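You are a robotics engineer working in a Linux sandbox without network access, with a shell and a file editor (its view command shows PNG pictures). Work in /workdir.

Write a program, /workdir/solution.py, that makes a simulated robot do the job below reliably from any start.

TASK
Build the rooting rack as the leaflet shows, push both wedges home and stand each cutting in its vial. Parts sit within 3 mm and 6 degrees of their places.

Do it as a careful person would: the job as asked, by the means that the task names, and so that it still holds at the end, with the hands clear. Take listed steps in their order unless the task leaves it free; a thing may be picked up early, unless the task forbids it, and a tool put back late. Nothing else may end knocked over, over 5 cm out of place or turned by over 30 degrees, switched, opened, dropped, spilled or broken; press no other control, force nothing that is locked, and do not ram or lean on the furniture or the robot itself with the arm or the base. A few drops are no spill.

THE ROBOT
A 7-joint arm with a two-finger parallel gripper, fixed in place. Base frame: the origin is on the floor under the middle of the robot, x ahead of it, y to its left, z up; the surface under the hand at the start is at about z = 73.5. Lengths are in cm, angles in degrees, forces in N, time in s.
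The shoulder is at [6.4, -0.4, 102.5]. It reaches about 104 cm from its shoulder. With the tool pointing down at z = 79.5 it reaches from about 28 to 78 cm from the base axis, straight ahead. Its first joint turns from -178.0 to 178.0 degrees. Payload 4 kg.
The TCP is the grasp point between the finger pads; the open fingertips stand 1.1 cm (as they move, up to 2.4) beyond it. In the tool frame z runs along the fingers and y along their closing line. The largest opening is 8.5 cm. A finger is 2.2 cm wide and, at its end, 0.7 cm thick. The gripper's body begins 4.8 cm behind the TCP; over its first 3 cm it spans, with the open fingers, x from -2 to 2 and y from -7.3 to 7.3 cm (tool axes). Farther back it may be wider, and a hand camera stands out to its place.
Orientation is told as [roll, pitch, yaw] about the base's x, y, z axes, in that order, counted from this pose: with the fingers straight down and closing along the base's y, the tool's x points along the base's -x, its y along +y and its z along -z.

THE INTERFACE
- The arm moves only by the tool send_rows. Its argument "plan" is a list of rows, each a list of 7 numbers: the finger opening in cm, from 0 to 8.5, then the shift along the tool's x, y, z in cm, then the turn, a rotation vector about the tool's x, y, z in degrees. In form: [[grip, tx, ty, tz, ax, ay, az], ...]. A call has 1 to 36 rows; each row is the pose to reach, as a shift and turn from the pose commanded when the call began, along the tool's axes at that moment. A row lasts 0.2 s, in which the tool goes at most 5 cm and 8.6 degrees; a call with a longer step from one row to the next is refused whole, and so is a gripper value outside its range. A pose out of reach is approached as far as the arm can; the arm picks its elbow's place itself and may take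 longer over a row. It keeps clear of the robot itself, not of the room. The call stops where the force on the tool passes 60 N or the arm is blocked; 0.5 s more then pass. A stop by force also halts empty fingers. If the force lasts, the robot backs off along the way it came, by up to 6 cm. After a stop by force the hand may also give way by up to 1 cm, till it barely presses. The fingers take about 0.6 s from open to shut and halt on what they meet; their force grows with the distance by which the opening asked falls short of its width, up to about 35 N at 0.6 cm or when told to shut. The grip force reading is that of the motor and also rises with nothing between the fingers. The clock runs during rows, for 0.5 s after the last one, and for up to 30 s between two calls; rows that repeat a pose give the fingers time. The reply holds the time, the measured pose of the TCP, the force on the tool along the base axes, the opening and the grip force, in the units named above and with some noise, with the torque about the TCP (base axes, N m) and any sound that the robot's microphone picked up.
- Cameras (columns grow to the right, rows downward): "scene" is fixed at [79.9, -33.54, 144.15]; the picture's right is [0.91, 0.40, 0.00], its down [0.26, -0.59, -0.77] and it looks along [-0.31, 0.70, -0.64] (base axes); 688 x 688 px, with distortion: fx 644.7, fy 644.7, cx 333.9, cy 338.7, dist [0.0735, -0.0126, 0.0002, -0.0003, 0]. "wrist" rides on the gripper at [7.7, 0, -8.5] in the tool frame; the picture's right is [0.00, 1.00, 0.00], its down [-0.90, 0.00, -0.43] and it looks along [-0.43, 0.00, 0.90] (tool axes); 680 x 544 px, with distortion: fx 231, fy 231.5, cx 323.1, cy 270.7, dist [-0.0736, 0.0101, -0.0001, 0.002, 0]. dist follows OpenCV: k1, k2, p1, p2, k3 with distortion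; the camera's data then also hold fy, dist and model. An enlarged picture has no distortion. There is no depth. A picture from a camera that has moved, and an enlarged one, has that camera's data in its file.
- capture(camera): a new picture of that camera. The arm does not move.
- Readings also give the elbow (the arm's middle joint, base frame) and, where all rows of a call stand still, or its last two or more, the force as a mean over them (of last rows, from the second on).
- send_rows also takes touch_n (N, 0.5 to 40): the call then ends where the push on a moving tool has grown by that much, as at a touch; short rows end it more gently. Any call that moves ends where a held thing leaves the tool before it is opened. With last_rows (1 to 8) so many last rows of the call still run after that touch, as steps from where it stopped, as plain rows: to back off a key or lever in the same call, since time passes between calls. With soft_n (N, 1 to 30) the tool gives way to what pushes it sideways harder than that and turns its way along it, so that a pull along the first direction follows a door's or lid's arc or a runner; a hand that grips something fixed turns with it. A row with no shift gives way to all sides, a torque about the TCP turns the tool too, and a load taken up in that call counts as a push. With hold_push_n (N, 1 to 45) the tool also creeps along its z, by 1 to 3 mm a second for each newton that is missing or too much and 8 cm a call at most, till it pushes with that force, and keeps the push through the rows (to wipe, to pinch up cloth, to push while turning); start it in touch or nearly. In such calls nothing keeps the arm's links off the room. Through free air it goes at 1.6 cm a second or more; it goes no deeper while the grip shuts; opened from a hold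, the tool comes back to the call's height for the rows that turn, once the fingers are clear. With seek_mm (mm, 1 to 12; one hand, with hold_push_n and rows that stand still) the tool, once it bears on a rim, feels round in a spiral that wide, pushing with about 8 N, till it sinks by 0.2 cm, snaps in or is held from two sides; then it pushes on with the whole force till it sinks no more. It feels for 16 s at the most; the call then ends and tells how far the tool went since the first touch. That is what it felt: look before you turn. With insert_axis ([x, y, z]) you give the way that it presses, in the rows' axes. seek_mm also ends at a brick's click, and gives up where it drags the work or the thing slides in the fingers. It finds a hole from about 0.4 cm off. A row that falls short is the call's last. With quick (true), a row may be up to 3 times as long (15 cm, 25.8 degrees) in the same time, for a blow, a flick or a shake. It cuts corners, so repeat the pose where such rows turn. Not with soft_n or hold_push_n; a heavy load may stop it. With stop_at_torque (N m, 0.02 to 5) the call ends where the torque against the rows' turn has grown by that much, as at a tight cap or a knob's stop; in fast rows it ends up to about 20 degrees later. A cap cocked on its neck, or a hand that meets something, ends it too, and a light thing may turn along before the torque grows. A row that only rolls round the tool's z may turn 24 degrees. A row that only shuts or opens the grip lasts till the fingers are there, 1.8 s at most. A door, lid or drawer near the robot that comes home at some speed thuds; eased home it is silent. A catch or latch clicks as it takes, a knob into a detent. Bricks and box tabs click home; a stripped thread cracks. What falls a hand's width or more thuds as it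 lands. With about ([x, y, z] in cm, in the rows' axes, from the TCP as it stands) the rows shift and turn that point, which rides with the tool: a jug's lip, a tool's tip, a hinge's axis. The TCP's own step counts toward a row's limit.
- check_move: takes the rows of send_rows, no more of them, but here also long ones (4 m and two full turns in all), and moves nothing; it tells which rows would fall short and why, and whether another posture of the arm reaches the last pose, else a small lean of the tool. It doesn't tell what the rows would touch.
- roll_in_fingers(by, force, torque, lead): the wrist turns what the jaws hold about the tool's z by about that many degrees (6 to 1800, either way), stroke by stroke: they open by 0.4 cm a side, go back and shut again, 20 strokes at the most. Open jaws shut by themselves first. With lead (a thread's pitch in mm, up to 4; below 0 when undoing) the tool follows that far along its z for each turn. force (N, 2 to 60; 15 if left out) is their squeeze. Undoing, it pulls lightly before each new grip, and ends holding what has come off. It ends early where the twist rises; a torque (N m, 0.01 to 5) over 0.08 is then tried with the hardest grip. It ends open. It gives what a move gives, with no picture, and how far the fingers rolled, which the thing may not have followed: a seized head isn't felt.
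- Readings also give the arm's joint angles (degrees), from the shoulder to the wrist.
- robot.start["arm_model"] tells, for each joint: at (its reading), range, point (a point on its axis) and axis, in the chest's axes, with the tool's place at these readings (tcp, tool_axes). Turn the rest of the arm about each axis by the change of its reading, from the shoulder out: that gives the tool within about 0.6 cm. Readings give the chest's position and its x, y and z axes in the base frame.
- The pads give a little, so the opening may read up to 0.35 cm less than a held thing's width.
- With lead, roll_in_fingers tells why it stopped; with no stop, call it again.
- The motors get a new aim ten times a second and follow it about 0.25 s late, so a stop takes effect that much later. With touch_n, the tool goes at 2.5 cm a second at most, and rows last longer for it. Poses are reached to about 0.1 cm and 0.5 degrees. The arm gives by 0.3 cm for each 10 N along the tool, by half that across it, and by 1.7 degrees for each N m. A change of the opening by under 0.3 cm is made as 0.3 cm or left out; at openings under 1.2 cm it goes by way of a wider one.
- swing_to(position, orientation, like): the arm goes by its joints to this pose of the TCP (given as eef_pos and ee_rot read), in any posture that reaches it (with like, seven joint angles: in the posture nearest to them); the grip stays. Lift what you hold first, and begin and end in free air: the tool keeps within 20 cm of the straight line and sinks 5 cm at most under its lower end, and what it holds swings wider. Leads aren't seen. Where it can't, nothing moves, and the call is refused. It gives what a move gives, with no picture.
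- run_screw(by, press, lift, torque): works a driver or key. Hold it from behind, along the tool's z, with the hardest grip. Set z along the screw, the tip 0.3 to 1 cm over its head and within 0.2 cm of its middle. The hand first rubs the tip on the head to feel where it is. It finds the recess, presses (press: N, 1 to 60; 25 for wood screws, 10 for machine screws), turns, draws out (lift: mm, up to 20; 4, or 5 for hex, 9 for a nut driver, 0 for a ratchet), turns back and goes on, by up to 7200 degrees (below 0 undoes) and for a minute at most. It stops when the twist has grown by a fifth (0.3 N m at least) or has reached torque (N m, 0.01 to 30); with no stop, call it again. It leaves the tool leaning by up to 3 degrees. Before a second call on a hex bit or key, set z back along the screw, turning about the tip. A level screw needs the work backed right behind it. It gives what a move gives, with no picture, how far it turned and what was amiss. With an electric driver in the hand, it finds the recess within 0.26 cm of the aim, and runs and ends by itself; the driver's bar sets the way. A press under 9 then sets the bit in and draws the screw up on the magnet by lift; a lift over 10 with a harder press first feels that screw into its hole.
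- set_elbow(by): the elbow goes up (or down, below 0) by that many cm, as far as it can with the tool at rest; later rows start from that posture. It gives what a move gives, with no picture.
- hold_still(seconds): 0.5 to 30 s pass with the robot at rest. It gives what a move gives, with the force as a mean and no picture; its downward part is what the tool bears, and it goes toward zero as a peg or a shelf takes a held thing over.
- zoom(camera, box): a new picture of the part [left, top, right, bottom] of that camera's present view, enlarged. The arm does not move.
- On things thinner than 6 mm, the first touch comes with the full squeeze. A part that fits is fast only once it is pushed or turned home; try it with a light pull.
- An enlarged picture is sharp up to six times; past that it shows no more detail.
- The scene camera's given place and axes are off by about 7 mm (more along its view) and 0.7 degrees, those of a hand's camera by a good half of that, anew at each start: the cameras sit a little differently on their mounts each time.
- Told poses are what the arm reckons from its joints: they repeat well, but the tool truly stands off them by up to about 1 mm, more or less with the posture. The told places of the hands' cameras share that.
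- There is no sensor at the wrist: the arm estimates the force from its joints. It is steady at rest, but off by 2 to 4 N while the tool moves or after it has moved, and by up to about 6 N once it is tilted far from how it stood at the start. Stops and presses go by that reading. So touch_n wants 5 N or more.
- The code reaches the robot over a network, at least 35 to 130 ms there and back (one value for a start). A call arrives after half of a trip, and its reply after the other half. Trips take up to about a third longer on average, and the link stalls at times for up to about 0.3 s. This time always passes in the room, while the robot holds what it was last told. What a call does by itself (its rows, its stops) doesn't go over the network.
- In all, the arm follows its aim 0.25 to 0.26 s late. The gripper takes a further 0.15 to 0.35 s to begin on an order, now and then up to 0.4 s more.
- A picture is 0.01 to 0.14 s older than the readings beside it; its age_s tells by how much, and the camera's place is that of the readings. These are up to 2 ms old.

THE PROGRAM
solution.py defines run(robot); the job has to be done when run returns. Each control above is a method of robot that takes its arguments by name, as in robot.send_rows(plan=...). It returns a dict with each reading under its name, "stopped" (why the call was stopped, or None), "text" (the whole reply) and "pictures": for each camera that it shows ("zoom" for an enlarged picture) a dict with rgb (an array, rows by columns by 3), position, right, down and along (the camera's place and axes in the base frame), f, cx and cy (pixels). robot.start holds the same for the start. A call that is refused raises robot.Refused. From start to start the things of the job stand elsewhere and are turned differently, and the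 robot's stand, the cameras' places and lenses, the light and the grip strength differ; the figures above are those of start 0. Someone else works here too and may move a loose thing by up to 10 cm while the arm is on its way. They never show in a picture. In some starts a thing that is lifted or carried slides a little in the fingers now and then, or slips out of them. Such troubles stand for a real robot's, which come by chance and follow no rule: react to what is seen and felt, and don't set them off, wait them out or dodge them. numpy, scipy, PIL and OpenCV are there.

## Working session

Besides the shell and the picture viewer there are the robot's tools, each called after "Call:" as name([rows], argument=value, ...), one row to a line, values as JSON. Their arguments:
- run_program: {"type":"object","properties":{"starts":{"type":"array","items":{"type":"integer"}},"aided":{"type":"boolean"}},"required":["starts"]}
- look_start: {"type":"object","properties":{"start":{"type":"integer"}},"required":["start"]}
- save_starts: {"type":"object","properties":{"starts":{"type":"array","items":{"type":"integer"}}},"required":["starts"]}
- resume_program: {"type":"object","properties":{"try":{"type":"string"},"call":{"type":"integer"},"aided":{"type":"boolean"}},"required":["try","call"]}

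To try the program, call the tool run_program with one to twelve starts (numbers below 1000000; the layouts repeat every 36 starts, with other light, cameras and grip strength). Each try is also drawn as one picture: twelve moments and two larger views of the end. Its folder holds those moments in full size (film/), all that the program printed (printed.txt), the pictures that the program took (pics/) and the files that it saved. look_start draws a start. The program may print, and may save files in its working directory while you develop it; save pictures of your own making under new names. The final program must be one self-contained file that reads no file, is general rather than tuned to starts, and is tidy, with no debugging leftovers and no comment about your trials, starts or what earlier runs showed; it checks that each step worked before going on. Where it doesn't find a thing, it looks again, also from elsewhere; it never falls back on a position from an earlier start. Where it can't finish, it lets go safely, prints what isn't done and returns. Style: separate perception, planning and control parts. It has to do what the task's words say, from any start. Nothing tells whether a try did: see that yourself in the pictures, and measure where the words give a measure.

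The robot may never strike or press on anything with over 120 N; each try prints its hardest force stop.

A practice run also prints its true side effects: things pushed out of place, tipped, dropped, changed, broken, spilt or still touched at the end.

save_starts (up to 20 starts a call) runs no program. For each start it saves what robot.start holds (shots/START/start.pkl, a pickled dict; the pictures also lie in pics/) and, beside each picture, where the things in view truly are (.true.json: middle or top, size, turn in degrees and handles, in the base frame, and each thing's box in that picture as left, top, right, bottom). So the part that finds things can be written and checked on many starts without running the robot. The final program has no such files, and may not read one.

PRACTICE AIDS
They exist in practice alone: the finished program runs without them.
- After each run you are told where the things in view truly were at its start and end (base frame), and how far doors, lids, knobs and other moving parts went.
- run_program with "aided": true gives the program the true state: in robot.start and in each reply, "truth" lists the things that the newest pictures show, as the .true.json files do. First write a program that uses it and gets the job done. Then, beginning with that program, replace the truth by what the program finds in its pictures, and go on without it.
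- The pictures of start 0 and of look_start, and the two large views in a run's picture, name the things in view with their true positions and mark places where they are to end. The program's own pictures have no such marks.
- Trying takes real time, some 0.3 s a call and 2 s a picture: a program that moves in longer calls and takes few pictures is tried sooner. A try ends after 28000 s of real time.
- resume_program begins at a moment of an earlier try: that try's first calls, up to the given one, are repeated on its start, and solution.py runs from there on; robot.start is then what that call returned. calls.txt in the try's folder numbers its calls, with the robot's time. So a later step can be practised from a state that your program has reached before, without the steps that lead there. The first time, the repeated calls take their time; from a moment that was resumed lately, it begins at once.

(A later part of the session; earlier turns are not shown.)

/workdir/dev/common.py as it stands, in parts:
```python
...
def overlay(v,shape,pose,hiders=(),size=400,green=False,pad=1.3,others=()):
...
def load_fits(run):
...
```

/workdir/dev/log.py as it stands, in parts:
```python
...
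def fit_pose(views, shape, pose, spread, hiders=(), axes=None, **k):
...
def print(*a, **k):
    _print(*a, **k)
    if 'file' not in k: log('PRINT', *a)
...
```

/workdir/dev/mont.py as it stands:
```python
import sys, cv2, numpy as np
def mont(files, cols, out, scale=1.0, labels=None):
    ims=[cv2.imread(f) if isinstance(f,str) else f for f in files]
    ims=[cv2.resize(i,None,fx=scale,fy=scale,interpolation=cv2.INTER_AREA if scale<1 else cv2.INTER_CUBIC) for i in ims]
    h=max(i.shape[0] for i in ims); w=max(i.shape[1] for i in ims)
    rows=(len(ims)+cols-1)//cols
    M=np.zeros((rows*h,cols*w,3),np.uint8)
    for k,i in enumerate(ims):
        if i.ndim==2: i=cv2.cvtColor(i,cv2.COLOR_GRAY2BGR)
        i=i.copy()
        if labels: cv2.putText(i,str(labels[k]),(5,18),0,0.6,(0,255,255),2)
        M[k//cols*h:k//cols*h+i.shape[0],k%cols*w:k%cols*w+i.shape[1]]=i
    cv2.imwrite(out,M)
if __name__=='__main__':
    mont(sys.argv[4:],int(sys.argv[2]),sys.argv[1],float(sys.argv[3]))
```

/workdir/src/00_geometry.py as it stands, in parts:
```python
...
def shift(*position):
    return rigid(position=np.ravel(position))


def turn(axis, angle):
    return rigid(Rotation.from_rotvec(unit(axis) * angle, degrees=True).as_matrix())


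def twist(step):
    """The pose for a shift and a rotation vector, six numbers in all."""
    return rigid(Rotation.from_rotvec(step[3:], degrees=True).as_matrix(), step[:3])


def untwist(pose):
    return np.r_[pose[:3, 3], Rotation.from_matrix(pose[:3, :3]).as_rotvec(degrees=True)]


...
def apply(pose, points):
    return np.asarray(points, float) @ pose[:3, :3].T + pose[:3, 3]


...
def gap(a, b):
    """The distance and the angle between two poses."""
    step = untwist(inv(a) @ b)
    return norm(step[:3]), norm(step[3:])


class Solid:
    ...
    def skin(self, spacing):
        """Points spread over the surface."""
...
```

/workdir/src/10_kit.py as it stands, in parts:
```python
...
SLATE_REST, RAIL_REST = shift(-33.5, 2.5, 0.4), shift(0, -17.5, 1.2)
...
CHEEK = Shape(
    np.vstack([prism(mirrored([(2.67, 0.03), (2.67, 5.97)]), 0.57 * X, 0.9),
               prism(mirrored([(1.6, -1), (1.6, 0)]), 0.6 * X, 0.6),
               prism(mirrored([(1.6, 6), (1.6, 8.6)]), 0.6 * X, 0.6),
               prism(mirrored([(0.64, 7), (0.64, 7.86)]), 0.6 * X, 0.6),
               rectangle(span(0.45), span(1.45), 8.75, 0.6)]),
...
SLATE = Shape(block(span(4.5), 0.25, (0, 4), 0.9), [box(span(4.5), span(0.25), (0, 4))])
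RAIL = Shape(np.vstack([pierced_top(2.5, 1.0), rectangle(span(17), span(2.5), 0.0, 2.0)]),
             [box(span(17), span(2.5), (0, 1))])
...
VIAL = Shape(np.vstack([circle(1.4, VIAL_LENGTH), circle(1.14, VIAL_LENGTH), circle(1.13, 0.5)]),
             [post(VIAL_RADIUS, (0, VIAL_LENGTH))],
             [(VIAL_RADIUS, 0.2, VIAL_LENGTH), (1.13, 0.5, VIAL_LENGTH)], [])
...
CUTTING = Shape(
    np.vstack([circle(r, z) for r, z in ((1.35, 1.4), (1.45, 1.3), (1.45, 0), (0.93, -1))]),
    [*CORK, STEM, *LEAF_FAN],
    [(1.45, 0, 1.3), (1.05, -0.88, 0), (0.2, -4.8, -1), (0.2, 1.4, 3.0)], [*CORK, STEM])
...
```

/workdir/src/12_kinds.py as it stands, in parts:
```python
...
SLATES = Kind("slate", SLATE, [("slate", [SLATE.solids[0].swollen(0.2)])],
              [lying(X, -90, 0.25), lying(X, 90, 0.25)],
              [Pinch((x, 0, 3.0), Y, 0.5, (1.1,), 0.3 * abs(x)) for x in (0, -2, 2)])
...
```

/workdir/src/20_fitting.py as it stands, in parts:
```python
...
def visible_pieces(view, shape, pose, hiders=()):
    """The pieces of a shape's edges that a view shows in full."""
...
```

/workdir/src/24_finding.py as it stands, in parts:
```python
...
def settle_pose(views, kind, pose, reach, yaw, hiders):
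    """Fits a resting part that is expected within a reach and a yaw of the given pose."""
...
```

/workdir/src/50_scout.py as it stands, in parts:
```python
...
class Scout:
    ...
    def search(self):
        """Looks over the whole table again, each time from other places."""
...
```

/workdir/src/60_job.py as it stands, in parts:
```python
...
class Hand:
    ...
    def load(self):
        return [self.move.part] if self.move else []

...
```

```bash
cd /workdir && python3 - <<'EOF'
import pickle,glob,cv2,numpy as np
pc=pickle.load(open('runs/031_start4/piccalls.pkl','rb'))
fs=sorted(glob.glob('runs/031_start4/pics/*.png'))[2:]
ims=[]
for c in (160,170,177,182):
    im=cv2.imread(fs[pc.index(c)]); ims.append(cv2.resize(im,(480,480)))
# a later scene picture
late=[f for f in fs if 'scene' in f][-3]
im=cv2.imread(late); print(late); ims.append(cv2.resize(im,(480,480)))
z=[f for f,c in zip(fs,pc) if 'zoom' in f and 255<c<275][1]; ims.append(cv2.resize(cv2.imread(z),(480,480)))
cv2.imwrite('view/a.png',np.vstack([np.hstack(ims[:3]),np.hstack(ims[3:])]))
EOF
```

```text
runs/031_start4/pics/665_scene.png
```

View /workdir/view/a.png

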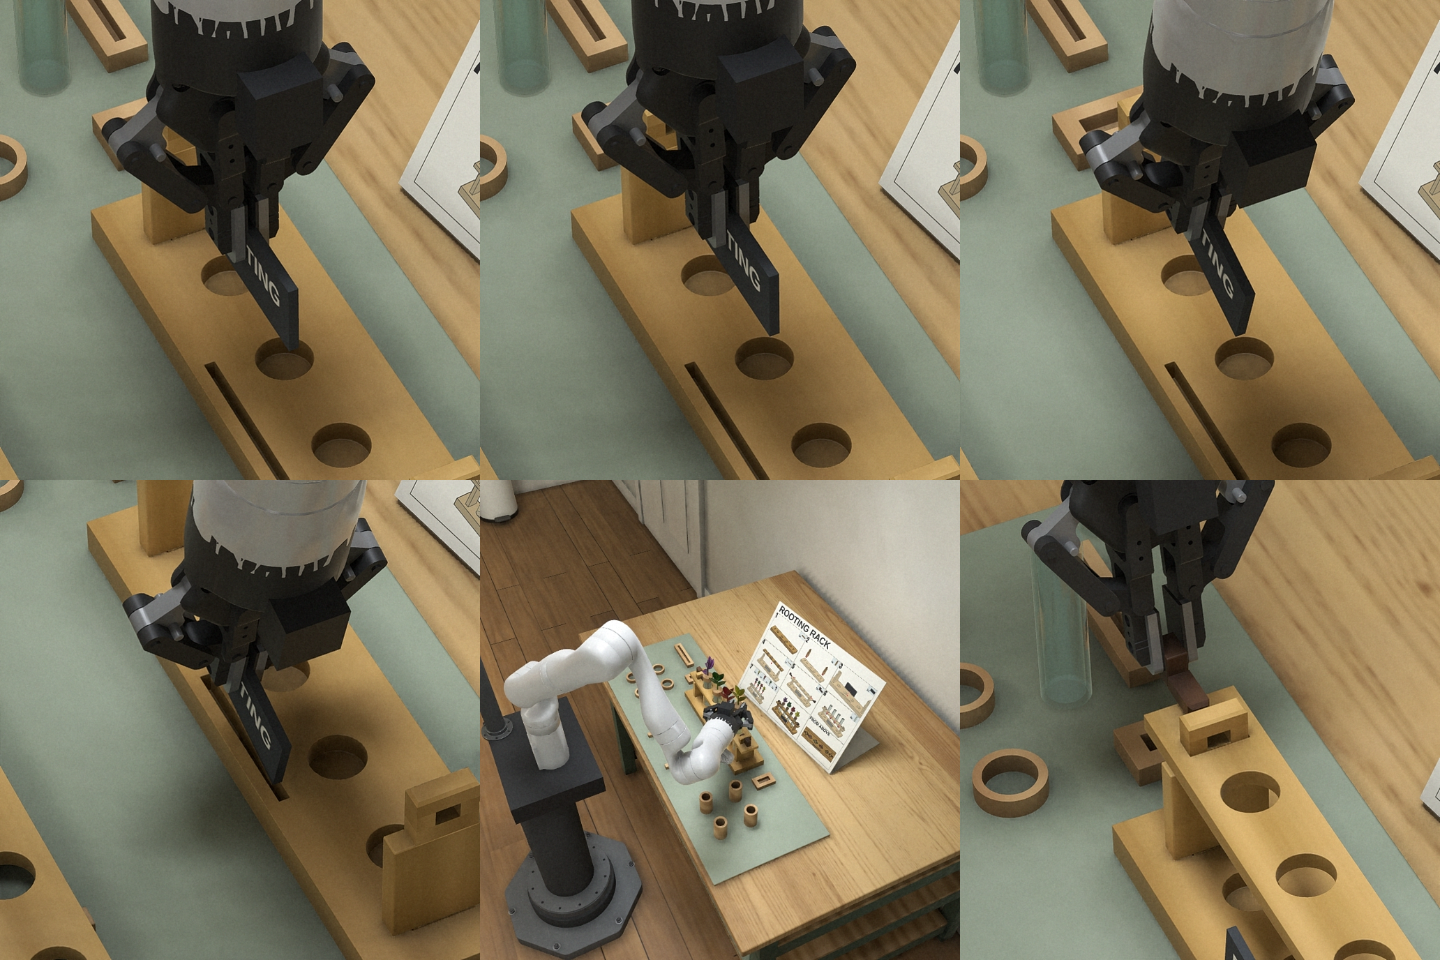

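```bash
cd /workdir && cat src/20_fitting.py && cat dev/common.py dev/t_h.py
```

```text
# ==================================================================================================
# Perception: pictures and edge fitting
# ==================================================================================================

class View:
    """A picture with its camera, and the hand as it stood then."""

    def __init__(self, picture, camera, reading):
        self.rgb = np.asarray(picture["rgb"], np.float32)
        self.size = np.array(self.rgb.shape[1::-1])
        self.focal = np.array([picture["f"], picture.get("fy", picture["f"])])
        self.centre = np.array([picture["cx"], picture["cy"]]) - 0.5
        self.distortion = picture.get("dist", np.zeros(5))
        axes = Rotation.from_matrix(np.c_[picture["right"], picture["down"], picture["along"]])
        self.told = rigid(axes.as_matrix(), picture["position"]), told_tool(reading)
        self.name, self.opening = camera, round(reading["grip_width"], 1)
        self.camera, self.tool = self.told

    def locate(self, board, mount_error):
        """Puts the view into the board frame."""
        self.camera, self.tool = inv(board) @ self.told[0] @ mount_error, inv(board) @ self.told[1]
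        return self

    def silhouette(self, solids):
        mask = np.zeros(self.rgb.shape[:2], np.uint8)
        for solid in solids:
            local = apply(inv(self.camera), solid.skin(1.5))
            local = local[(local[:, 2] > 1) & (norm(local[:, :2], axis=1) < 2.3 * local[:, 2])]
            if len(local):
                cv2.fillConvexPoly(mask, cv2.convexHull(np.int32(np.rint(self.pixels(local)))), 1)
        return mask

    @property
    def eye(self):
        return self.camera[:3, 3]

    def pixels(self, local):
        """Where points given in the camera's axes appear."""
        k1, k2, p1, p2, k3 = self.distortion
        xy = np.clip(local[..., :2] / np.maximum(local[..., 2:], 1e-3), -2.5, 2.5)
        x, y = xy[..., 0], xy[..., 1]
        r2 = x * x + y * y
        radial = 1 + r2 * (k1 + r2 * (k2 + r2 * k3))
        return np.stack([x * radial + 2 * p1 * x * y + p2 * (r2 + 2 * x * x),
                         y * radial + 2 * p2 * x * y + p1 * (r2 + 2 * y * y)],
                        -1) * self.focal + self.centre

    def project(self, points):
        return self.pixels(apply(inv(self.camera), points))

    def shows(self, points, hiders=()):
        """Which points lie inside the picture, and neither behind the hand nor behind a hider."""
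        local = apply(inv(self.camera), points)
        uv = self.pixels(local)
        seen = (local[..., 2] > 2) & (uv > 3).all(-1) & (uv < self.size - 4).all(-1)
        hand = hand_solids(self.opening)[:-4 if self.name == "wrist" else None]
        for solid in [*(solid.swollen(0.08) for solid in moved(hand, self.tool)), *hiders]:
            seen[seen] = ~solid.hides(self.eye, points[seen])
        return seen


def told_tool(reading):
    rotation = Rotation.from_euler("xyz", reading["ee_rot"], degrees=True).as_matrix()
    return rigid(rotation @ FINGERS_DOWN, reading["eef_pos"])


def sample(image, uv):
    """The image's values at the given pixels."""
    flat = np.asarray(uv, np.float32).reshape(-1, 2)
    padded = np.resize(flat, (-(-len(flat) // 1024), 1024, 2))
    values = cv2.remap(image, padded, None, cv2.INTER_LINEAR, borderMode=cv2.BORDER_REPLICATE)
    return values.reshape(padded.size // 2, -1)[:len(flat)].reshape(uv.shape[:-1] + image.shape[2:])


def visible_pieces(view, shape, pose, hiders=()):
    """The pieces of a shape's edges that a view shows in full."""
    pieces = shape.pieces(apply(inv(pose), view.eye))
    probes = apply(pose, pieces[:, ::3])
    seen = view.shows(probes, [*hiders, *moved(shape.opaque, pose)]).all(1)
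    ends = view.project(probes)
    return pieces[seen & (norm(ends[:, 0] - ends[:, -1], axis=1) > 1.5)]


REACH = 40      # samples to either side of a model edge
CONTRAST = 7.0  # grey levels of an edge that is just plain to see


def scan_edges(view, curves, x, spread):
    """Looks for the picture's edges across each model piece.

    Gives how each piece moves with the parameters and, for each place across it, where the nearest
    edge is and how plain; all in samples, whose size in pixels comes last.
    """
    uv = view.pixels(curves(x))
    normal = unit(np.gradient(uv, axis=1)[..., ::-1] * (1, -1))
    rate = np.stack([((view.pixels(curves(x + step)) - uv) * normal).sum(-1).mean(1) / 1e-3
                     for step in 1e-3 * np.eye(len(x))], 1)
    size = np.maximum(0.6, 2.5 * norm(rate * spread, axis=1) / REACH)
    across = size[:, None, None] * np.arange(-REACH, REACH + 1)
    profile = sample(view.rgb, uv[:, :, None] + normal[:, :, None] * across[..., None]).mean(1)
    slope = 3.0 * norm(ndimage.gaussian_filter1d(profile, 1.5, axis=1, order=1), axis=2)
    before, after = np.roll(slope, 1, 1), np.roll(slope, -1, 1)
    peak = ((slope > before) & (slope >= after) & (slope > 0.5 * CONTRAST)
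            & (slope > 0.3 * ndimage.maximum_filter1d(slope, 11, axis=1)))
    peak[:, [0, -1]], slope[:, [0, -1]] = True, 0
    place = np.arange(-REACH, REACH + 1) + np.clip(
        0.5 * (before - after) / (before - 2 * slope + after - 1e-9), -0.5, 0.5)
    nearest = tuple(ndimage.distance_transform_edt(~peak, (1e3, 1), False, True))
    plain = slope ** 2 / (slope ** 2 + CONTRAST ** 2)
    return rate / size[:, None], place[nearest], plain[nearest], size


def align(sightings, spread, guesses=120, rounds=3, trust=3.0):
    """Finds the parameters that lay model edges on the pictures' edges.

    A sighting is a view and a function from the parameters to edge pieces in that camera's axes.
    The parameters are expected within about their spread of zero; the more trust in that, the less
    they follow weak evidence. Gives them, and the share of the pieces that an edge supports.
    """
    spread, random = np.asarray(spread, float), np.random.default_rng(0)
    x, support = np.zeros(len(spread)), 0.0
    for narrow in 0.3 ** np.arange(rounds):
        scans = [scan_edges(view, curves, x, spread * narrow)
                 for view, curves in sightings]
        rate, place, plain, _ = (np.concatenate(column) for column in zip(*scans))
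        rows, prior = np.arange(len(rate)), np.diag(trust / spread ** 2)
        moments = (rate[:, :, None] * rate[:, None, :]).reshape(len(rate), -1)
        steps = random.normal(size=(guesses if narrow == 1 else 12, len(x))) * spread * narrow
        steps[0] = 0
        for width in (7, 5, 4, 3, 2, 1.6, 1.6, 1.6):
            offset = steps @ rate.T
            at = np.clip(np.rint(offset).astype(int) + REACH, 0, 2 * REACH)
            miss = place[rows, at] - offset
            weight = plain[rows, at] * np.exp(-0.5 * (miss / width) ** 2)
            stiffness = (weight @ moments).reshape(-1, len(x), len(x)) + prior
            pull = (weight * miss) @ rate - (x + steps) @ prior
            steps += np.linalg.solve(stiffness, pull[..., None])[..., 0]
        best = np.argmax(weight.sum(1) - 0.5 * (((x + steps) / spread) ** 2).sum(1))
        x, support = x + steps[best], weight[best].mean()
    return x, support


def fit_pose(views, shape, pose, spread, hiders=(), axes=None, **search):
    """Refines a shape's pose; gives it with its support, which is NaN if too little is in view.

    The spread is the expected error along and about the axes of the pose `axes`, which by default
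    is the shape's own. A zero holds that freedom still.
    """
    axes, spread = pose if axes is None else axes, np.asarray(spread, float)
    free = np.eye(6)[spread > 0]

    def posed(x):
        return axes @ twist(x @ free) @ inv(axes) @ pose

    def sighting(view, pieces):
        return view, lambda x: apply(inv(view.camera) @ posed(x), pieces)

    shown = [(view, visible_pieces(view, shape, pose, hiders)) for view in views]
    sightings = [sighting(view, pieces) for view, pieces in shown if len(pieces)]
    if sum(len(pieces) for _, pieces in shown) < 8:
        return pose, np.nan
    x, support = align(sightings, spread[spread > 0], **search)
    return posed(x), support


def best_fit(fits):
    """The first of several (pose, support), unless a later one is clearly better."""
    return max(enumerate(fits), key=lambda fit: np.nan_to_num(fit[1][1]) - 0.06 * bool(fit[0]))[1]


import sys, pickle, time, glob, numpy as np, cv2
sys.path.insert(0,'/workdir'); sys.path.insert(0,'/workdir/dev')
from solution import *
from mont import mont
np.set_printoptions(suppress=True,linewidth=170,precision=2)
class R: pass
def load(path,cal=True):
    d=pickle.load(open(path,'rb')); r=R(); r.start=d['start']; arm=Arm(r); arm.set_board(d['board'])
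    cam=lambda p: rigid(Rotation.from_matrix(np.c_[p['right'],p['down'],p['along']]).as_matrix(),p['position'])
    mount=inv(told_tool(r.start))@cam(r.start['pictures']['wrist'])
    views=[arm.view(p,'wrist') for p,_ in d['pics']]
    for v in views: v.told=(v.told[0],v.told[0]@inv(mount)); arm.locate(v)
    if cal:
        board,sup=fit_pose(views,LANDMARKS,np.eye(4),(1.2,1.2,0.4,0,0,1.2))
        arm.set_board(arm.board@board); [arm.locate(v) for v in views]
        b,m,sup=calibrate(views)
        arm.set_board(arm.board@b); arm.mount_errors['wrist']=m; [arm.locate(v) for v in views]
        d['sup']=sup
    return d,arm,views
def bgr(v): return cv2.cvtColor(np.clip(v.rgb,0,255).astype(np.uint8),cv2.COLOR_RGB2BGR)
def truths(d,arm):
    out=[]; by=untwist(arm.board)[5]
    for t in d['truth']:
        p=apply(inv(arm.board),t['centre'])
        if not any(n==t['name'] and norm(p-q)<0.5 for n,q,_,_ in out): out.append((t['name'],p,(t['yaw']-by+180)%360-180,t['tilt']))
    return out
SURVEYS=['runs/008_start0/survey.pkl']+sorted(glob.glob('runs/009_*/survey.pkl'),key=lambda s:int(s.split('start')[1].split('/')[0]))
def overlay(v,shape,pose,hiders=(),size=400,green=False,pad=1.3,others=()):
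    uv=v.project(apply(pose,shape.skin)); lo,hi=np.clip(uv.min(0),0,v.size),np.clip(uv.max(0),0,v.size); c=(lo+hi)/2; h=max((hi-lo).max()/2*pad,10); k=size/(2*h)
    M=np.array([[k,0,size/2-k*c[0]],[0,k,size/2-k*c[1]]])
    src=bgr(v) if not green else cv2.cvtColor(np.clip(128+greenness(v.rgb)*500,0,255).astype(np.uint8),cv2.COLOR_GRAY2BGR)
    im=cv2.warpAffine(src,M,(size,size),flags=cv2.INTER_CUBIC)
    for sh,po,col in ((shape,pose,(0,0,255)),*[(a,b,(255,255,0)) for a,b in others]):
        for pc in visible_pieces(v,sh,po,hiders):
            for q in (v.project(apply(po,pc[::3]))@M[:,:2].T+M[:,2]):
                if 0<=q[0]<size-1 and 0<=q[1]<size-1: im[int(round(q[1])),int(round(q[0]))]=col; im[int(round(q[1]))+(q[1]<size-2),int(round(q[0]))]=col
    return im
import solution as SOL, os
def load_fits(run):
    F=pickle.load(open(f'runs/{run}/fits.pkl','rb')); cache={}
    files=sorted((f for f in os.listdir(f'runs/{run}/pics') if f.endswith('.png') and not f.startswith('000')),key=lambda f:int(f.split('_')[0]))
    names={c:[f] for c,f in zip(pickle.load(open(f'runs/{run}/piccalls.pkl','rb')),files)}; names[0]=['000_scene.png','000_wrist.png']
    def view(d,off=0):
        v=View.__new__(View); v.__dict__.update(d); c=d['call']-off
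        fn=[n for n in names[c] if c or v.name in n][0]
        v.rgb=np.float32(cv2.imread(f'runs/{run}/pics/{fn}')[...,::-1])
        return v
    for f in F:
        f['get']=lambda off=0,f=f:[view(d,off) for d in f['views']]; f['calls']=[d['call'] for d in f['views']]
        f['name']=f['shape'] if isinstance(f['shape'],str) else 'rack'
        f['shape']=getattr(SOL,f['shape']) if isinstance(f['shape'],str) else Shape(f['shape'],BASE.solids)
        f['hiders']=[Solid(*h) for h in f['hiders']]
    return F
from common import *
rng=np.random.default_rng(int(sys.argv[1])); import collections
res=collections.defaultdict(list)
for run in sys.argv[2:]:
    F=load_fits(run); seen=set()
    for f in F:
        if f['who']=='in_hand' and f['calls'][0] not in seen and f['s']>0.4 and (f['calls'][0]<260 or run=='024_start19'):
            seen.add(f['calls'][0]); V=f['get'](); pads=f['axes']@shift(0,0,1.3); sh=f['shape']; truth=f['out']
            row=[]
            for step in (np.zeros(6), np.r_[rng.normal()*0.3,0,rng.uniform(0.3,1.6),0,rng.normal()*5,0], np.r_[rng.normal()*0.3,0,rng.uniform(0,1.0),0,rng.uniform(12,50)*rng.choice([-1,1]),0], np.r_[5,0,5,0,120,0]):
                t=time.time(); p,s=held_pose(V,sh,pads@inv(twist(step))@inv(pads)@truth,pads,f['hiders'])
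                e=norm(apply(p,sh.skin)-apply(truth,sh.skin),axis=1).max(); row.append(f"{e:.1f}/{s:.2f}")
            print(run[4:],f['name'],f['calls'][0],*row,round(time.time()-t,1),flush=True)
```

```bash
cd /workdir && sed -n '/^def settle_pose/,$p' src/24_finding.py | head -150; grep -n "def held_pose" -A32 src/*.py | cut -d- -f3- | head -5
```

```text
def settle_pose(views, kind, pose, reach, yaw, hiders):
    """Fits a resting part that is expected within a reach and a yaw of the given pose."""
    (height, tilt), axis = kind.slack, pose[:3, 2]
    upright = abs(axis[2]) > 0.9
    axes = frame((pose @ kind.shape.solids[0].pose)[:3, 3], Z, pose[:3, 0] if upright else axis)
    spread = np.array([reach, reach, height, tilt, tilt, yaw], float)
    if kind.turns == 0:
        spread[5 if upright else 3] = 0
    pose, support = fit_pose(views, kind.shape, pose, spread, hiders, axes, guesses=40)
    body = apply(pose, kind.shape.solids[0].skin(0.3))
    sunk = ground_height(body.mean(0)) - body[:, 2].min()
    if height and sunk > 0.05:  # a single camera judges distance poorly
        spread[2] = 0
        return fit_pose(views, kind.shape, shift(sunk * Z) @ pose, spread, hiders, axes, guesses=40)
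    return pose, support


def right_way_round(view, pose, hiders):
    """How much better the ends of a lying vial fit than they would the other way round."""
    as_is, reversed_ = (settle_pose([view], replace(VIALS, shape=VIAL_ENDS), way, 0.15, 0.5, hiders)[1]
                        for way in (pose, pose @ END_FOR_END))
    return np.nan_to_num(as_is - reversed_)


def held_pose(views, shape, expected, pads, hiders):
    """Fits a gripped part, which may have slid along the pads and swung about their closing line."""
    def fit(pose, reach, swing, guesses):
        return fit_pose(views, shape, pose, (reach, 0.1, reach, 0.3, swing, 0.3), hiders, pads,
                        trust=100, guesses=guesses)

    def refined(pose):
        pose, support = fit(pose, 0.12, 1, 120)
        count = sum(len(visible_pieces(view, shape, pose, hiders)) for view in views)
        return np.nan_to_num(support - 0.28) * count, support, pose

    best = refined(expected)
    needed = 3 + 1.25 * max(best[0], 0)   # the less plausible a pose, the more it has to show
    for swing, slide in itertools.product((0, -15, 15, -30, 30, -48, 48), (0, 0.8, 1.6)):
        if swing and best[1] > 0.62:
            break
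        start = pads @ shift(slide * Z) @ turn(Y, swing) @ inv(pads) @ expected
        other = refined(fit(start, 0.5, 8, 300)[0])
        away = norm(apply(other[2], shape.skin) - apply(expected, shape.skin), axis=1).max()
        merit = other[0] - gap(other[2], expected)[1] / 8
        if merit > needed and away > 0.3:
            best, needed = other, merit
    return best[2], best[1]


def colour_share(views, part, reference, hiders):
    """How much of the place where a part should be shows its colour; NaN if that is out of view."""
    colour, solids = part.kind.colours[0]
    points = apply(part.pose, np.vstack([solid.swollen(-0.3 * solid.half).skin(0.4) for solid in solids]))
    shares = np.concatenate([sample(colour_map(view, colour, reference), view.project(points))[
        view.shows(points, hiders)] for view in views])
    return shares.mean() if len(shares) > 0.6 * len(points) else np.nan


src/24_finding.py:151:def held_pose(views, shape, expected, pads, hiders):
    """Fits a gripped part, which may have slid along the pads and swung about their closing line."""
    def fit(pose, reach, swing, guesses):
        return fit_pose(views, shape, pose, (reach, 0.1, reach, 0.3, swing, 0.3), hiders, pads,
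                        trust=100, guesses=guesses)
```

```bash
cd /workdir && cat > dev/t_sl.py <<'EOF'
from common import *
F=load_fits('031_start4')
ims=[]
for c in (160,165,170):
    f=[f for f in F if c in f['calls'] and f['who']=='in_hand'][0]; V=f['get']()
    tool=V[0].tool
    truth=tool@inv([g for g in F if 160 in g['calls'] and g['who']=='in_hand'][0]['views'][0]['tool'])@shift(0.8,0,0)@[g for g in F if 160 in g['calls'] and g['who']=='in_hand'][0]['pose']
    for name,p in (('out',f['out']),('truth',truth)):
        p2,s=fit_pose(V,SLATE,p,(0.12,0.1,0.12,0.3,1,0.3),f['hiders'],f['axes'],trust=100)
        print(c,name,round(s,2),(p2-p)[:3,3],[(len(visible_pieces(v,SLATE,p2,f['hiders'])),round(fit_pose([v],SLATE,p2,(0.12,0.1,0.12,0.3,1,0.3),f['hiders'],f['axes'],trust=1e5)[1],2)) for v in V])
        if c!=165: ims+=[overlay(v,SLATE,p2,f['hiders'],350) for v in V[1:]]
cv2.imwrite('view/a.png',np.vstack([np.hstack(ims[:4]),np.hstack(ims[4:])]))
EOF
dev/py dev/t_sl.py
```

```text
160 out 0.37 [-0.01 -0.    0.  ] [(20, np.float64(0.41)), (21, np.float64(0.34)), (21, np.float64(0.36))]
160 truth 0.65 [ 0.03  0.   -0.01] [(20, np.float64(0.76)), (20, np.float64(0.67)), (24, np.float64(0.53))]
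165 out 0.49 [ 0. -0. -0.] [(21, np.float64(0.61)), (21, np.float64(0.34)), (23, np.float64(0.53))]
165 truth 0.62 [ 0.03  0.02 -0.01] [(21, np.float64(0.81)), (14, np.float64(0.68)), (24, np.float64(0.43))]
170 out 0.45 [ 0. -0.  0.] [(15, np.float64(0.84)), (16, np.float64(0.54)), (29, np.float64(0.2))]
170 truth 0.58 [ 0.04  0.03 -0.01] [(22, np.float64(0.72)), (15, np.float64(0.58)), (24, np.float64(0.46))]
```

View /workdir/view/a.png

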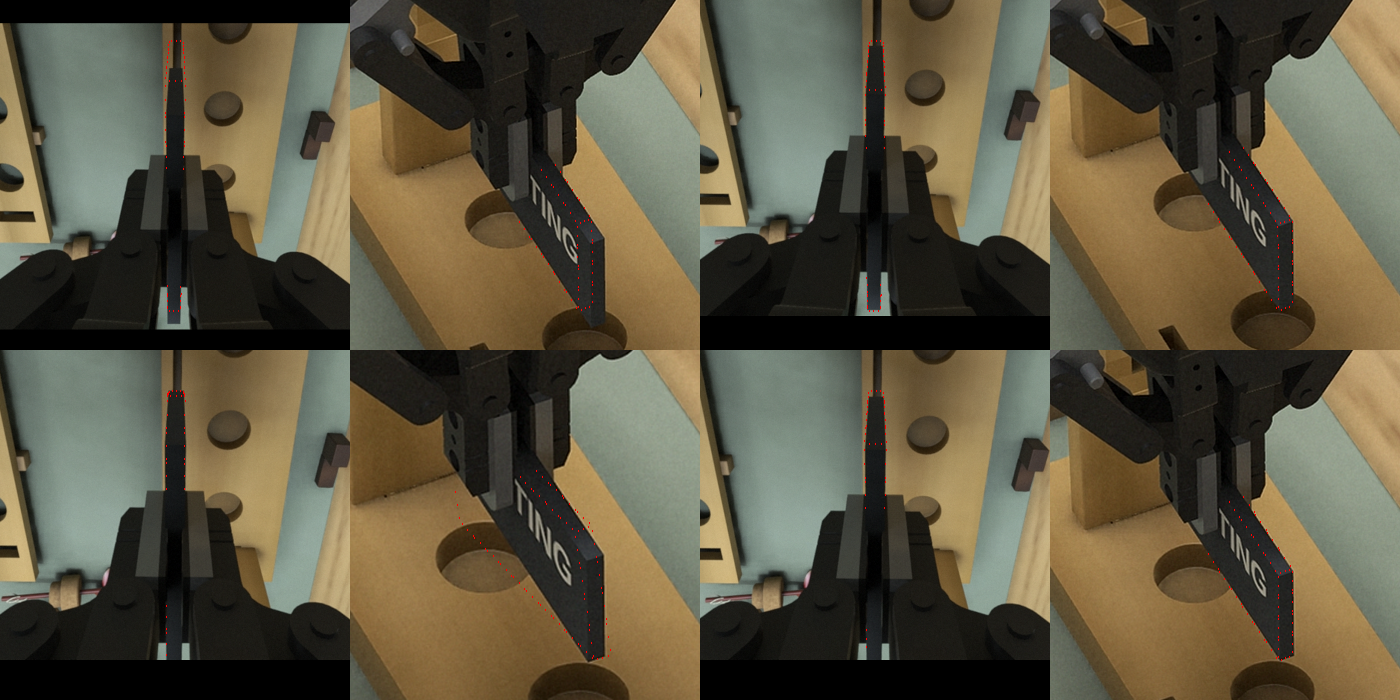

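```bash
cd /workdir && cat > dev/t_h2.py <<'EOF'
from common import *
import collections, itertools
def variant(trust, sides):
    def held(views, shape, expected, pads, hiders):
        def fit(pose, reach, swing, guesses, trust):
            return fit_pose(views, shape, pose, (reach, 0.1, reach, 0.3, swing, 0.3), hiders, pads, trust=trust, guesses=guesses)
        def refined(pose):
            pose, support = fit(pose, 0.12, 1, 120, 100)
            count = sum(len(visible_pieces(view, shape, pose, hiders)) for view in views)
            return np.nan_to_num(support - 0.28) * count, support, pose
        best = refined(expected)
        needed = 3 + 1.25 * max(best[0], 0)
        for swing, slide, side in itertools.product((0, -15, 15, -30, 30, -48, 48), (0, 0.8, 1.6), sides):
            if swing and best[1] > 0.62: break
            if swing and side: continue
            start = pads @ shift(side, 0, slide) @ turn(Y, swing) @ inv(pads) @ expected
            other = refined(fit(start, 0.5, 8, 300, trust)[0])
            away = norm(apply(other[2], shape.skin) - apply(expected, shape.skin), axis=1).max()
            merit = other[0] - gap(other[2], expected)[1] / 8
            if merit > needed and away > 0.3: best, needed = other, merit
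        return best[2], best[1]
    return held
VS=dict(old=variant(100,(0,)), t5=variant(5,(0,)), t5s=variant(5,(0,-0.7,0.7)), t100s=variant(100,(0,-0.7,0.7)))
rng=np.random.default_rng(int(sys.argv[1])); res=collections.defaultdict(list)
for run in sys.argv[2:]:
    F=load_fits(run); seen=collections.Counter()
    for f in F:
        if f['who']=='in_hand' and f['s']>0.42 and not (run=='031_start4' and f['name']=='SLATE'):
            seen[f['name']]+=1
            if seen[f['name']] not in ((1,2,3) if f['name']=='SLATE' else (2,)): continue
            V=f['get'](); pads=f['axes']; sh=f['shape']; truth=f['out']; row=[]
            steps=(np.zeros(6), np.r_[rng.uniform(0.5,1)*rng.choice([-1,1]),0,rng.normal()*0.2,0,0,0], np.r_[rng.normal()*0.4,0,rng.uniform(0.3,1.5),0,rng.normal()*7,0])
            for k,step in enumerate(steps):
                for n,h in VS.items():
                    p,s=h(V,sh,pads@inv(twist(step))@inv(pads)@truth,pads,f['hiders'])
                    e=norm(apply(p,sh.skin)-apply(truth,sh.skin),axis=1).max(); row.append(f"{e:.1f}"); res[k,n].append(e)
                row.append('|')
            print(run[4:],f['name'],f['calls'][0],round(f['s'],2),*row,flush=True)
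for k,v in res.items(): print(k,len(v),(np.array(v)>0.25).sum())
EOF
(timeout 570 dev/py dev/t_h2.py 1 031_start0 031_start2 031_start3 031_start4 > /tmp/h1.txt 2>&1 &) ; timeout 570 dev/py dev/t_h2.py 2 031_start5 031_start7 031_start9 031_start42 > /tmp/h2.txt 2>&1; cat /tmp/h1.txt /tmp/h2.txt
```

```text
start0 CHEEK 44 0.68 0.0 0.0 0.0 0.0 | 0.0 0.0 0.0 0.0 | 0.0 0.0 0.0 0.0 |
start0 SLATE 135 0.72 0.0 0.0 0.0 0.0 | 0.0 0.0 0.0 0.0 | 0.1 0.1 0.1 0.1 |
start0 SLATE 140 0.68 0.0 0.0 0.0 0.0 | 0.2 0.2 0.2 0.2 | 0.2 0.2 0.2 0.2 |
start0 SLATE 146 0.49 0.0 0.0 0.0 0.0 | 0.8 0.2 0.2 0.2 | 0.3 0.2 0.2 0.3 |
start0 RAIL 174 0.7 0.0 0.0 0.0 0.0 | 0.0 0.0 0.0 0.0 | 0.0 0.0 0.0 0.0 |
start0 WEDGE 242 0.62 0.0 0.0 0.0 0.0 | 0.1 0.0 0.1 0.1 | 0.6 0.1 0.0 0.0 |
start0 VIAL 341 0.48 0.0 0.0 0.0 0.0 | 0.7 0.5 0.5 0.6 | 0.2 0.6 0.1 1.2 |
start0 CUTTING 837 0.54 0.0 0.0 0.0 0.0 | 0.9 0.3 0.0 0.0 | 0.0 0.0 0.0 0.0 |
start2 CHEEK 67 0.53 0.0 0.0 0.0 0.0 | 0.1 0.1 0.1 0.1 | 0.0 0.0 0.0 0.0 |
start2 SLATE 144 0.68 0.0 0.0 0.0 0.0 | 0.1 0.1 0.1 0.1 | 0.1 0.1 0.1 0.1 |
start2 SLATE 149 0.75 0.0 0.0 0.0 0.0 | 0.2 0.0 0.0 0.0 | 0.0 0.0 0.0 0.2 |
start2 SLATE 155 0.73 0.0 0.0 0.0 0.0 | 0.9 0.0 0.0 0.0 | 0.0 0.0 0.0 0.0 |
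start2 RAIL 184 0.67 0.0 0.0 0.0 0.0 | 0.0 0.0 0.0 0.0 | 0.0 0.0 0.0 0.0 |
start2 WEDGE 226 0.49 0.0 0.0 0.0 0.0 | 0.1 0.1 0.1 0.1 | 0.1 0.1 0.1 0.1 |
start2 VIAL 339 0.42 0.0 0.0 0.0 0.0 | 0.1 1.2 0.1 0.1 | 0.2 0.1 0.1 0.1 |
start3 CHEEK 43 0.57 0.0 0.0 0.0 0.0 | 0.0 0.0 0.0 0.0 | 0.0 0.0 0.0 0.0 |
start3 SLATE 137 0.54 0.0 0.0 0.0 0.0 | 0.2 0.1 0.1 0.1 | 0.1 0.1 0.1 0.1 |
start3 SLATE 142 0.55 0.0 0.0 0.0 0.0 | 0.3 0.1 0.1 0.1 | 0.2 0.1 0.1 0.2 |
start3 SLATE 148 0.72 0.0 0.0 0.0 0.0 | 0.9 0.1 0.1 0.1 | 0.1 0.1 0.1 0.1 |
start3 RAIL 178 0.63 0.0 0.0 0.0 0.0 | 0.0 0.0 0.0 0.0 | 0.0 0.0 0.0 0.0 |
start3 WEDGE 219 0.59 0.0 0.0 0.0 0.0 | 0.3 0.3 0.3 0.3 | 0.1 0.3 0.3 0.5 |
start3 VIAL 341 0.43 0.0 0.0 0.0 0.0 | 0.1 0.1 0.0 0.0 | 0.0 0.0 0.0 0.0 |
start4 CHEEK 43 0.63 0.0 0.0 0.0 0.0 | 0.0 0.0 0.0 0.0 | 0.0 0.0 0.0 0.0 |
start4 RAIL 214 0.72 0.0 0.0 0.0 0.0 | 0.0 0.0 0.0 0.0 | 0.0 0.0 0.0 0.0 |
start4 WEDGE 256 0.55 0.0 0.0 0.0 0.0 | 0.1 0.1 0.1 0.1 | 0.1 0.1 0.1 0.1 |
start5 CHEEK 43 0.66 0.0 0.0 0.0 0.0 | 0.0 0.0 0.0 0.0 | 0.0 0.0 0.0 0.0 |
start5 SLATE 131 0.71 0.0 0.0 0.0 0.0 | 0.2 0.1 0.1 0.1 | 0.2 0.1 0.1 0.2 |
start5 SLATE 136 0.81 0.0 0.0 0.0 0.0 | 0.0 0.0 0.0 0.0 | 0.0 0.0 0.0 0.0 |
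start5 SLATE 142 0.82 0.0 0.0 0.0 0.0 | 0.9 0.1 0.1 0.1 | 0.0 0.1 0.1 0.1 |
start5 RAIL 172 0.66 0.0 0.0 0.0 0.0 | 0.0 0.0 0.0 0.0 | 0.0 0.0 0.0 0.0 |
start5 WEDGE 213 0.65 0.0 0.0 0.0 0.0 | 0.3 0.1 1.6 0.1 | 0.3 0.3 0.2 0.3 |
start5 VIAL 302 0.5 0.0 0.0 0.0 0.0 | 0.3 0.3 0.3 0.0 | 0.4 0.3 0.3 0.4 |
start5 CUTTING 604 0.79 0.0 0.0 0.0 0.0 | 0.4 0.4 0.4 0.1 | 1.4 0.2 0.3 0.1 |
start7 CHEEK 44 0.69 0.0 0.0 0.0 0.0 | 0.0 0.0 0.0 0.0 | 0.0 0.0 0.0 0.0 |
start7 SLATE 121 0.78 0.0 0.0 0.0 0.0 | 0.1 0.1 0.1 0.1 | 0.0 0.1 0.1 0.0 |
start7 SLATE 126 0.78 0.0 0.0 0.0 0.0 | 1.0 0.1 0.1 0.0 | 0.0 0.1 0.1 0.0 |
start7 SLATE 132 0.79 0.0 0.0 0.0 0.0 | 0.5 0.1 0.1 0.1 | 0.1 0.1 0.1 0.1 |
start7 RAIL 162 0.69 0.0 0.0 0.0 0.0 | 0.0 0.0 0.0 0.0 | 0.0 0.0 0.0 0.0 |
start7 WEDGE 203 0.62 0.0 0.0 0.0 0.0 | 2.4 0.1 0.1 0.1 | 0.3 0.1 0.1 0.3 |
start7 VIAL 294 0.46 0.0 0.0 0.0 0.0 | 0.0 0.2 0.2 0.2 | 0.0 0.2 0.2 0.0 |
start7 CUTTING 487 0.75 0.0 0.0 0.0 0.0 | 0.0 0.1 0.1 0.0 | 0.0 0.1 0.1 0.1 |
start9 CHEEK 43 0.71 0.0 0.0 0.0 0.0 | 0.0 0.0 0.0 0.0 | 0.0 0.0 0.0 0.0 |
start9 SLATE 120 0.69 0.0 0.0 0.0 0.0 | 0.2 0.2 0.2 0.2 | 0.2 0.2 0.2 0.1 |
start9 SLATE 125 0.56 0.0 0.0 0.0 0.0 | 0.1 0.2 0.2 0.1 | 0.2 0.2 0.2 0.2 |
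start9 SLATE 131 0.65 0.0 0.0 0.0 0.0 | 0.6 0.1 0.1 0.1 | 1.1 0.1 0.1 1.2 |
start9 RAIL 159 0.7 0.0 0.0 0.0 0.0 | 0.0 0.1 0.1 0.0 | 0.0 0.1 0.1 0.0 |
start9 WEDGE 221 0.54 0.0 0.0 0.0 0.0 | 1.0 0.1 0.1 0.1 | 0.3 0.1 0.1 0.8 |
start9 VIAL 334 0.52 0.0 0.0 0.0 0.0 | 0.1 0.0 0.0 0.0 | 0.1 0.1 0.0 0.1 |
start9 CUTTING 804 0.73 0.0 0.0 0.0 0.0 | 0.1 0.1 0.1 0.1 | 0.0 0.1 0.1 0.0 |
start42 CHEEK 43 0.72 0.0 0.0 0.0 0.0 | 0.0 0.0 0.0 0.0 | 0.0 0.0 0.0 0.0 |
start42 SLATE 109 0.55 0.0 0.0 0.0 0.0 | 1.2 0.2 0.2 0.1 | 0.1 0.1 0.1 0.1 |
start42 SLATE 114 0.72 0.0 0.0 0.0 0.0 | 0.9 0.0 0.0 0.0 | 0.1 0.0 0.0 0.1 |
start42 SLATE 120 0.64 0.0 0.0 0.0 0.0 | 0.7 0.0 0.0 0.1 | 0.0 0.0 0.0 0.0 |
start42 RAIL 150 0.74 0.0 0.0 0.0 0.0 | 0.0 0.0 0.0 0.0 | 0.0 0.0 0.0 0.0 |
start42 WEDGE 210 0.72 0.0 0.0 0.0 0.0 | 0.2 0.0 0.0 0.0 | 0.0 0.0 0.0 0.0 |
start42 VIAL 381 0.5 0.0 0.0 0.0 0.0 | 0.2 0.2 0.2 0.2 | 0.2 0.2 0.2 0.2 |
start42 CUTTING 581 0.54 0.0 0.0 0.0 0.0 | 0.0 0.2 0.2 0.0 | 0.3 0.3 0.3 0.3 |
(0, 'old') 32 0
(0, 't5') 32 0
(0, 't5s') 32 0
(0, 't100s') 32 0
(1, 'old') 32 12
(1, 't5') 32 2
(1, 't5s') 32 3
(1, 't100s') 32 0
(2, 'old') 32 7
(2, 't5') 32 3
(2, 't5s') 32 3
(2, 't100s') 32 6
```

```bash
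cd /workdir && cat > dev/t_cs.py <<'EOF'
from common import *
import collections
for run in sys.argv[1:]:
    F=load_fits(run); seen=set(); out=[]
    for f in F:
        if f['who']=='check_seated' and f['calls'][0] not in seen:
            seen.add(f['calls'][0]); V=f['get'](); sp=np.array(f['spread']); sh=f['shape']
            fits=[fit_pose(V,sh,f['pose'],sp,f['hiders'],trust=100)]
            wide=fit_pose(V,sh,f['pose'],7*sp,f['hiders'],trust=5,guesses=400)[0]
            fits.append(fit_pose(V,sh,wide,sp,f['hiders'],trust=100))
            mid=sh.skin.mean(0)*Z
            d=[norm(apply(p,mid)-apply(f['pose'],mid)) for p,s in fits]
            if d[1]>0.2 and fits[1][1]>fits[0][1]+0.02 or run=='031_start4' and f['name']=='SLATE': print(run,f['name'],f['calls'][0],np.round(d,2),np.round([s for p,s in fits],2),untwist(inv(f['pose'])@fits[1][0]),flush=True)
    print(run,len(seen))
    if run=='031_start4':
        for f in F:
            if f['who']=='confirm' and f['name']=='SLATE' and f['spread'][0]<0.5:
                V=f['get'](); print(f['calls'],[(np.round(s,2),p[0,3].round(2)) for p,s in (settle_pose(V,SLATES,SLATE_REST,r,y,f['hiders']) for r,y in ((0.1,1),(0.3,4),(1,12)))])
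EOF
(timeout 570 dev/py dev/t_cs.py 031_start0 031_start2 031_start3 031_start4 > /tmp/h1.txt 2>&1 &) ; timeout 570 dev/py dev/t_cs.py 031_start5 031_start7 031_start9 031_start42 > /tmp/h2.txt 2>&1; sleep 5; cat /tmp/h1.txt /tmp/h2.txt
python3 - <<'EOF'
import re,glob,collections,numpy as np
nom=dict(CHEEK=2.0,SLATE=0.8,RAIL=8.0,VIAL=0.8,CUTTING=11.8); out=collections.defaultdict(list)
for f in glob.glob('/workdir/runs/0[23][19]_*/log.txt'):
    L=open(f).read().split('\n'); feed=False
    for l in L:
        if "{'touch_n': 6}" in l: feed=True
        elif 'send_' in l or 'swing' in l: feed=False
        m=re.search(r" held (\w+) .* at \[(.*)\]",l)
        if m and feed and m.group(1) in nom: out[m.group(1)].append(round(float(m.group(2).split()[2])-nom[m.group(1)],2)); feed=False
for k,v in out.items(): print(k,sorted(v))
EOF
```

```text
031_start0 VIAL 437 [0.01 0.3 ] [0.49 0.53] [ 0.52  0.19 -0.12  1.19 -2.79 -0.  ]
031_start0 VIAL 659 [0.03 0.59] [0.36 0.48] [ 0.03 -0.17 -0.57  0.    0.05 -0.  ]
031_start0 CUTTING 854 [0.02 1.12] [0.42 0.45] [ 0.05 -0.51 -0.99  0.37 -1.73  0.  ]
031_start0 13
031_start2 12
031_start3 WEDGE 231 [0.04 0.79] [0.29 0.63] [-0.75  0.07  0.04  1.18 -3.29 -2.4 ]
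031_start3 WEDGE 278 [0.04 0.38] [0.38 0.59] [-0.37 -0.08 -0.05 -1.51  0.32  0.99]
031_start3 12
031_start4 SLATE 191 [0.01 0.46] [0.57 0.79] [-0.21 -0.05  0.47 -0.51  6.2   0.14]
031_start4 16
[97, 98] [(np.float64(0.75), np.float64(-33.42)), (np.float64(0.59), np.float64(-33.94)), (np.float64(0.61), np.float64(-33.94))]
[121, 122] [(np.float64(0.76), np.float64(-33.41)), (np.float64(0.76), np.float64(-33.41)), (np.float64(0.76), np.float64(-33.41))]
[146, 147] [(np.float64(0.77), np.float64(-33.41)), (np.float64(0.77), np.float64(-33.41)), (np.float64(0.63), np.float64(-33.93))]
[149, 150] [(np.float64(0.66), np.float64(-33.4)), (np.float64(0.66), np.float64(-33.39)), (np.float64(0.52), np.float64(-34.29))]
031_start5 VIAL 492 [0.04 0.72] [0.33 0.57] [ 0.06 -0.05  0.71 -0.99 -1.23 -0.  ]
031_start5 17
031_start7 16
031_start9 CUTTING 1022 [0.05 0.22] [0.64 0.79] [ 0.07  0.21  0.01 -0.05 -0.13 -0.  ]
031_start9 15
031_start42 16
CHEEK [0.01, 0.03, 0.03, 0.04, 0.04, 0.04, 0.04, 0.05, 0.05, 0.05, 0.06, 0.06, 0.06, 0.06, 0.06, 0.06, 0.06, 0.06, 0.06, 0.07, 0.07, 0.07, 0.08, 0.08, 0.08, 0.09, 0.09, 0.1, 0.94, 0.96, 0.97, 0.97, 0.99, 1.01, 1.02]
SLATE [0.0, 0.0, 0.01, 0.02, 0.03, 0.03, 0.03, 0.04, 0.04, 0.05, 0.05, 0.08, 0.16, 0.48]
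RAIL [-0.07, -0.07, -0.07, -0.05, -0.05, -0.04, -0.04, -0.04, -0.04, -0.03, -0.03, -0.01, -0.01, 0.0]
VIAL [-0.1, -0.09, -0.07, -0.06, -0.06, -0.06, -0.05, -0.05, -0.03, -0.03, -0.03, -0.03, -0.03, -0.02, -0.02, -0.02, -0.02, -0.01, -0.01, -0.01, -0.01, -0.01, -0.01, -0.01, 0.0, 0.0, 0.0, 0.0, 0.0, 0.0, 0.0, 0.01, 0.01, 0.01, 0.01, 0.01, 0.01, 0.01, 0.02, 0.02, 0.02, 0.02, 0.03, 0.03, 0.03, 0.03, 0.04, 0.04, 0.04, 0.06, 0.18, 0.37, 0.56, 0.6, 0.7, 0.7, 0.71, 0.79, 0.8, 0.8, 0.82, 0.88, 0.9, 0.93, 0.96, 1.01, 1.09, 7.6, 7.64, 7.68, 7.69, 7.7, 7.7, 7.71, 7.71, 7.71, 7.71, 7.72, 7.73, 7.73, 7.74, 7.74, 7.74, 7.74, 7.75, 7.76, 7.76, 7.79, 8.19, 8.19, 8.2, 8.21, 8.21, 8.21]
CUTTING [-0.17, -0.09, -0.07, -0.06, -0.04, -0.03, -0.03, -0.03, -0.02, -0.01, -0.01, -0.01, -0.01, 0.0, 0.0, 0.0, 0.0, 0.0, 0.01, 0.01, 0.01, 0.01, 0.01, 0.01, 0.02, 0.02, 0.03, 0.04, 0.05, 0.06, 0.06, 0.08, 0.16]
```

```bash
cd /workdir && grep -n "PRINT vial\|PLAN vial" runs/031_start0/log.txt | cut -c1-150; dev/lg 031_start0 338 408 | grep "held\|touch_n': 6\|PRINT" | cut -c1-150
```

```text
428:#317 PLAN vial 1 ('vial', array([-29.58, -19.14,   0.  ]), '>', array([-9.6,  0. ,  0.8]), True, np.float64(2.8), 0, 0, np.float64(0.2))
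474:#351 PLAN vial 2 ('vial', array([-40.47,  -3.66,   0.  ]), '>', array([-3.2,  0. ,  0.8]), True, np.float64(2.8), 10, 10, np.float64(0.4))
549:#407 PLAN vial 3 ('vial', array([-40., -18.,   0.]), '>', array([3.2, 0. , 0.8]), True, np.float64(2.8), 0, 0, np.float64(0.2))
593:#441 PLAN vial 4 ('vial', array([-39.55,  21.64,   0.5 ]), '>', array([9.6, 0. , 0.8]), True, np.float64(2.8), 40, 50, np.float64(3.2))
602:#446 PRINT vial 4: the vial lies otherwise than it seemed
605:#447 PLAN vial 4 None
606:#447 PRINT vial 4: no vial is to be had
626:#467 PLAN vial 4 ('vial', array([-39.56,  21.64,   0.5 ]), '>', array([9.6, 0. , 0.8]), True, np.float64(2.8), 40, 50, np.float64(3.2))
644:#478 PRINT vial 4: it slipped out of the fingers
666:#500 PLAN vial 4 ('vial', array([-39.14,  20.44,   0.5 ]), '>', array([9.6, 0. , 0.8]), True, np.float64(2.8), 40, 50, np.float64(3.2))
784:#588 PRINT vial 4: the vial would not go in
796:#600 PLAN vial 4 ('vial', array([-16., -20.,   0.]), '>', array([9.6, 0. , 0.8]), True, np.float64(2.8), 0, 0, np.float64(0.3))
807:#608 PRINT vial 4: it slipped out of the fingers
829:#630 PLAN vial 4 ('vial', array([-15.61, -19.77,  -0.25]), '>', array([9.6, 0. , 0.8]), True, np.float64(2.8), 0, 0, np.float64(0.3))
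#339 send_ n29 {'touch_n': 6} t426 [-9.63 0.02 12.41] F [-1.6 0.2 -0.1] g 2.8 31.2 
#340 send_ n6 {'touch_n': 6} t428 [-9.61 -0.01 11.85] F [-1.3 0.8 0.5] g 2.8 31.2 
#344 held VIAL [341, 342, 344] [ 0. 0. -0. 0.03 -0.11 -0. ] s0.48 at [-9.59 -0. 0.77]
#366 held VIAL [363, 364, 366] [-0.02 0.04 -0.01 -0.01 0.11 -0. ] s0.48 at [-3.1 -0.04 12.48]
#371 held VIAL [368, 369, 371] [-0.05 -0. 0. 0.06 -0.51 0.01] s0.45 at [-3.35 -0.14 10.01]
#373 send_ n29 {'touch_n': 6} t466 [-3.33 -0.09 12.87] F [-0.6 0.2 0.2] g 2.76 30.4 stopped in row 29: the force on the tool changed by as much as was
#377 held VIAL [374, 375, 377] [ 0.03 -0.01 0.02 -0.01 0.22 -0. ] s0.48 at [-3.17 0.1 1.81]
#382 held VIAL [379, 380, 382] [-0.05 -0.01 0.01 0.06 -0.52 0.01] s0.44 at [-3.23 -0.11 9.82]
#384 send_ n29 {'touch_n': 6} t480 [-3.32 -0.11 19.6 ] F [-1.1 -1.1 1. ] g 2.76 30.6 stopped in row 9: the force on the tool changed by as much as was
#388 held VIAL [385, 386, 388] [ 0.06 0. 0.02 -0.01 0.6 -0. ] s0.42 at [-3.15 0.12 8.53]
#393 held VIAL [390, 391, 393] [ 0.01 0.01 0.01 0. -0.18 0. ] s0.44 at [-3.2 -0.04 9.99]
#395 send_ n29 {'touch_n': 6} t498 [-3.4 -0.2 12.45] F [ 0.1 -1.4 1.1] g 2.76 30.6 
#396 send_ n6 {'touch_n': 6} t500 [-3.37 -0.17 11.81] F [-0.1 -0.1 1.4] g 2.76 30.9 
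#400 held VIAL [397, 398, 400] [ 0.06 -0.01 0.01 0.01 0.48 0. ] s0.46 at [-3.21 0.03 0.74]
```

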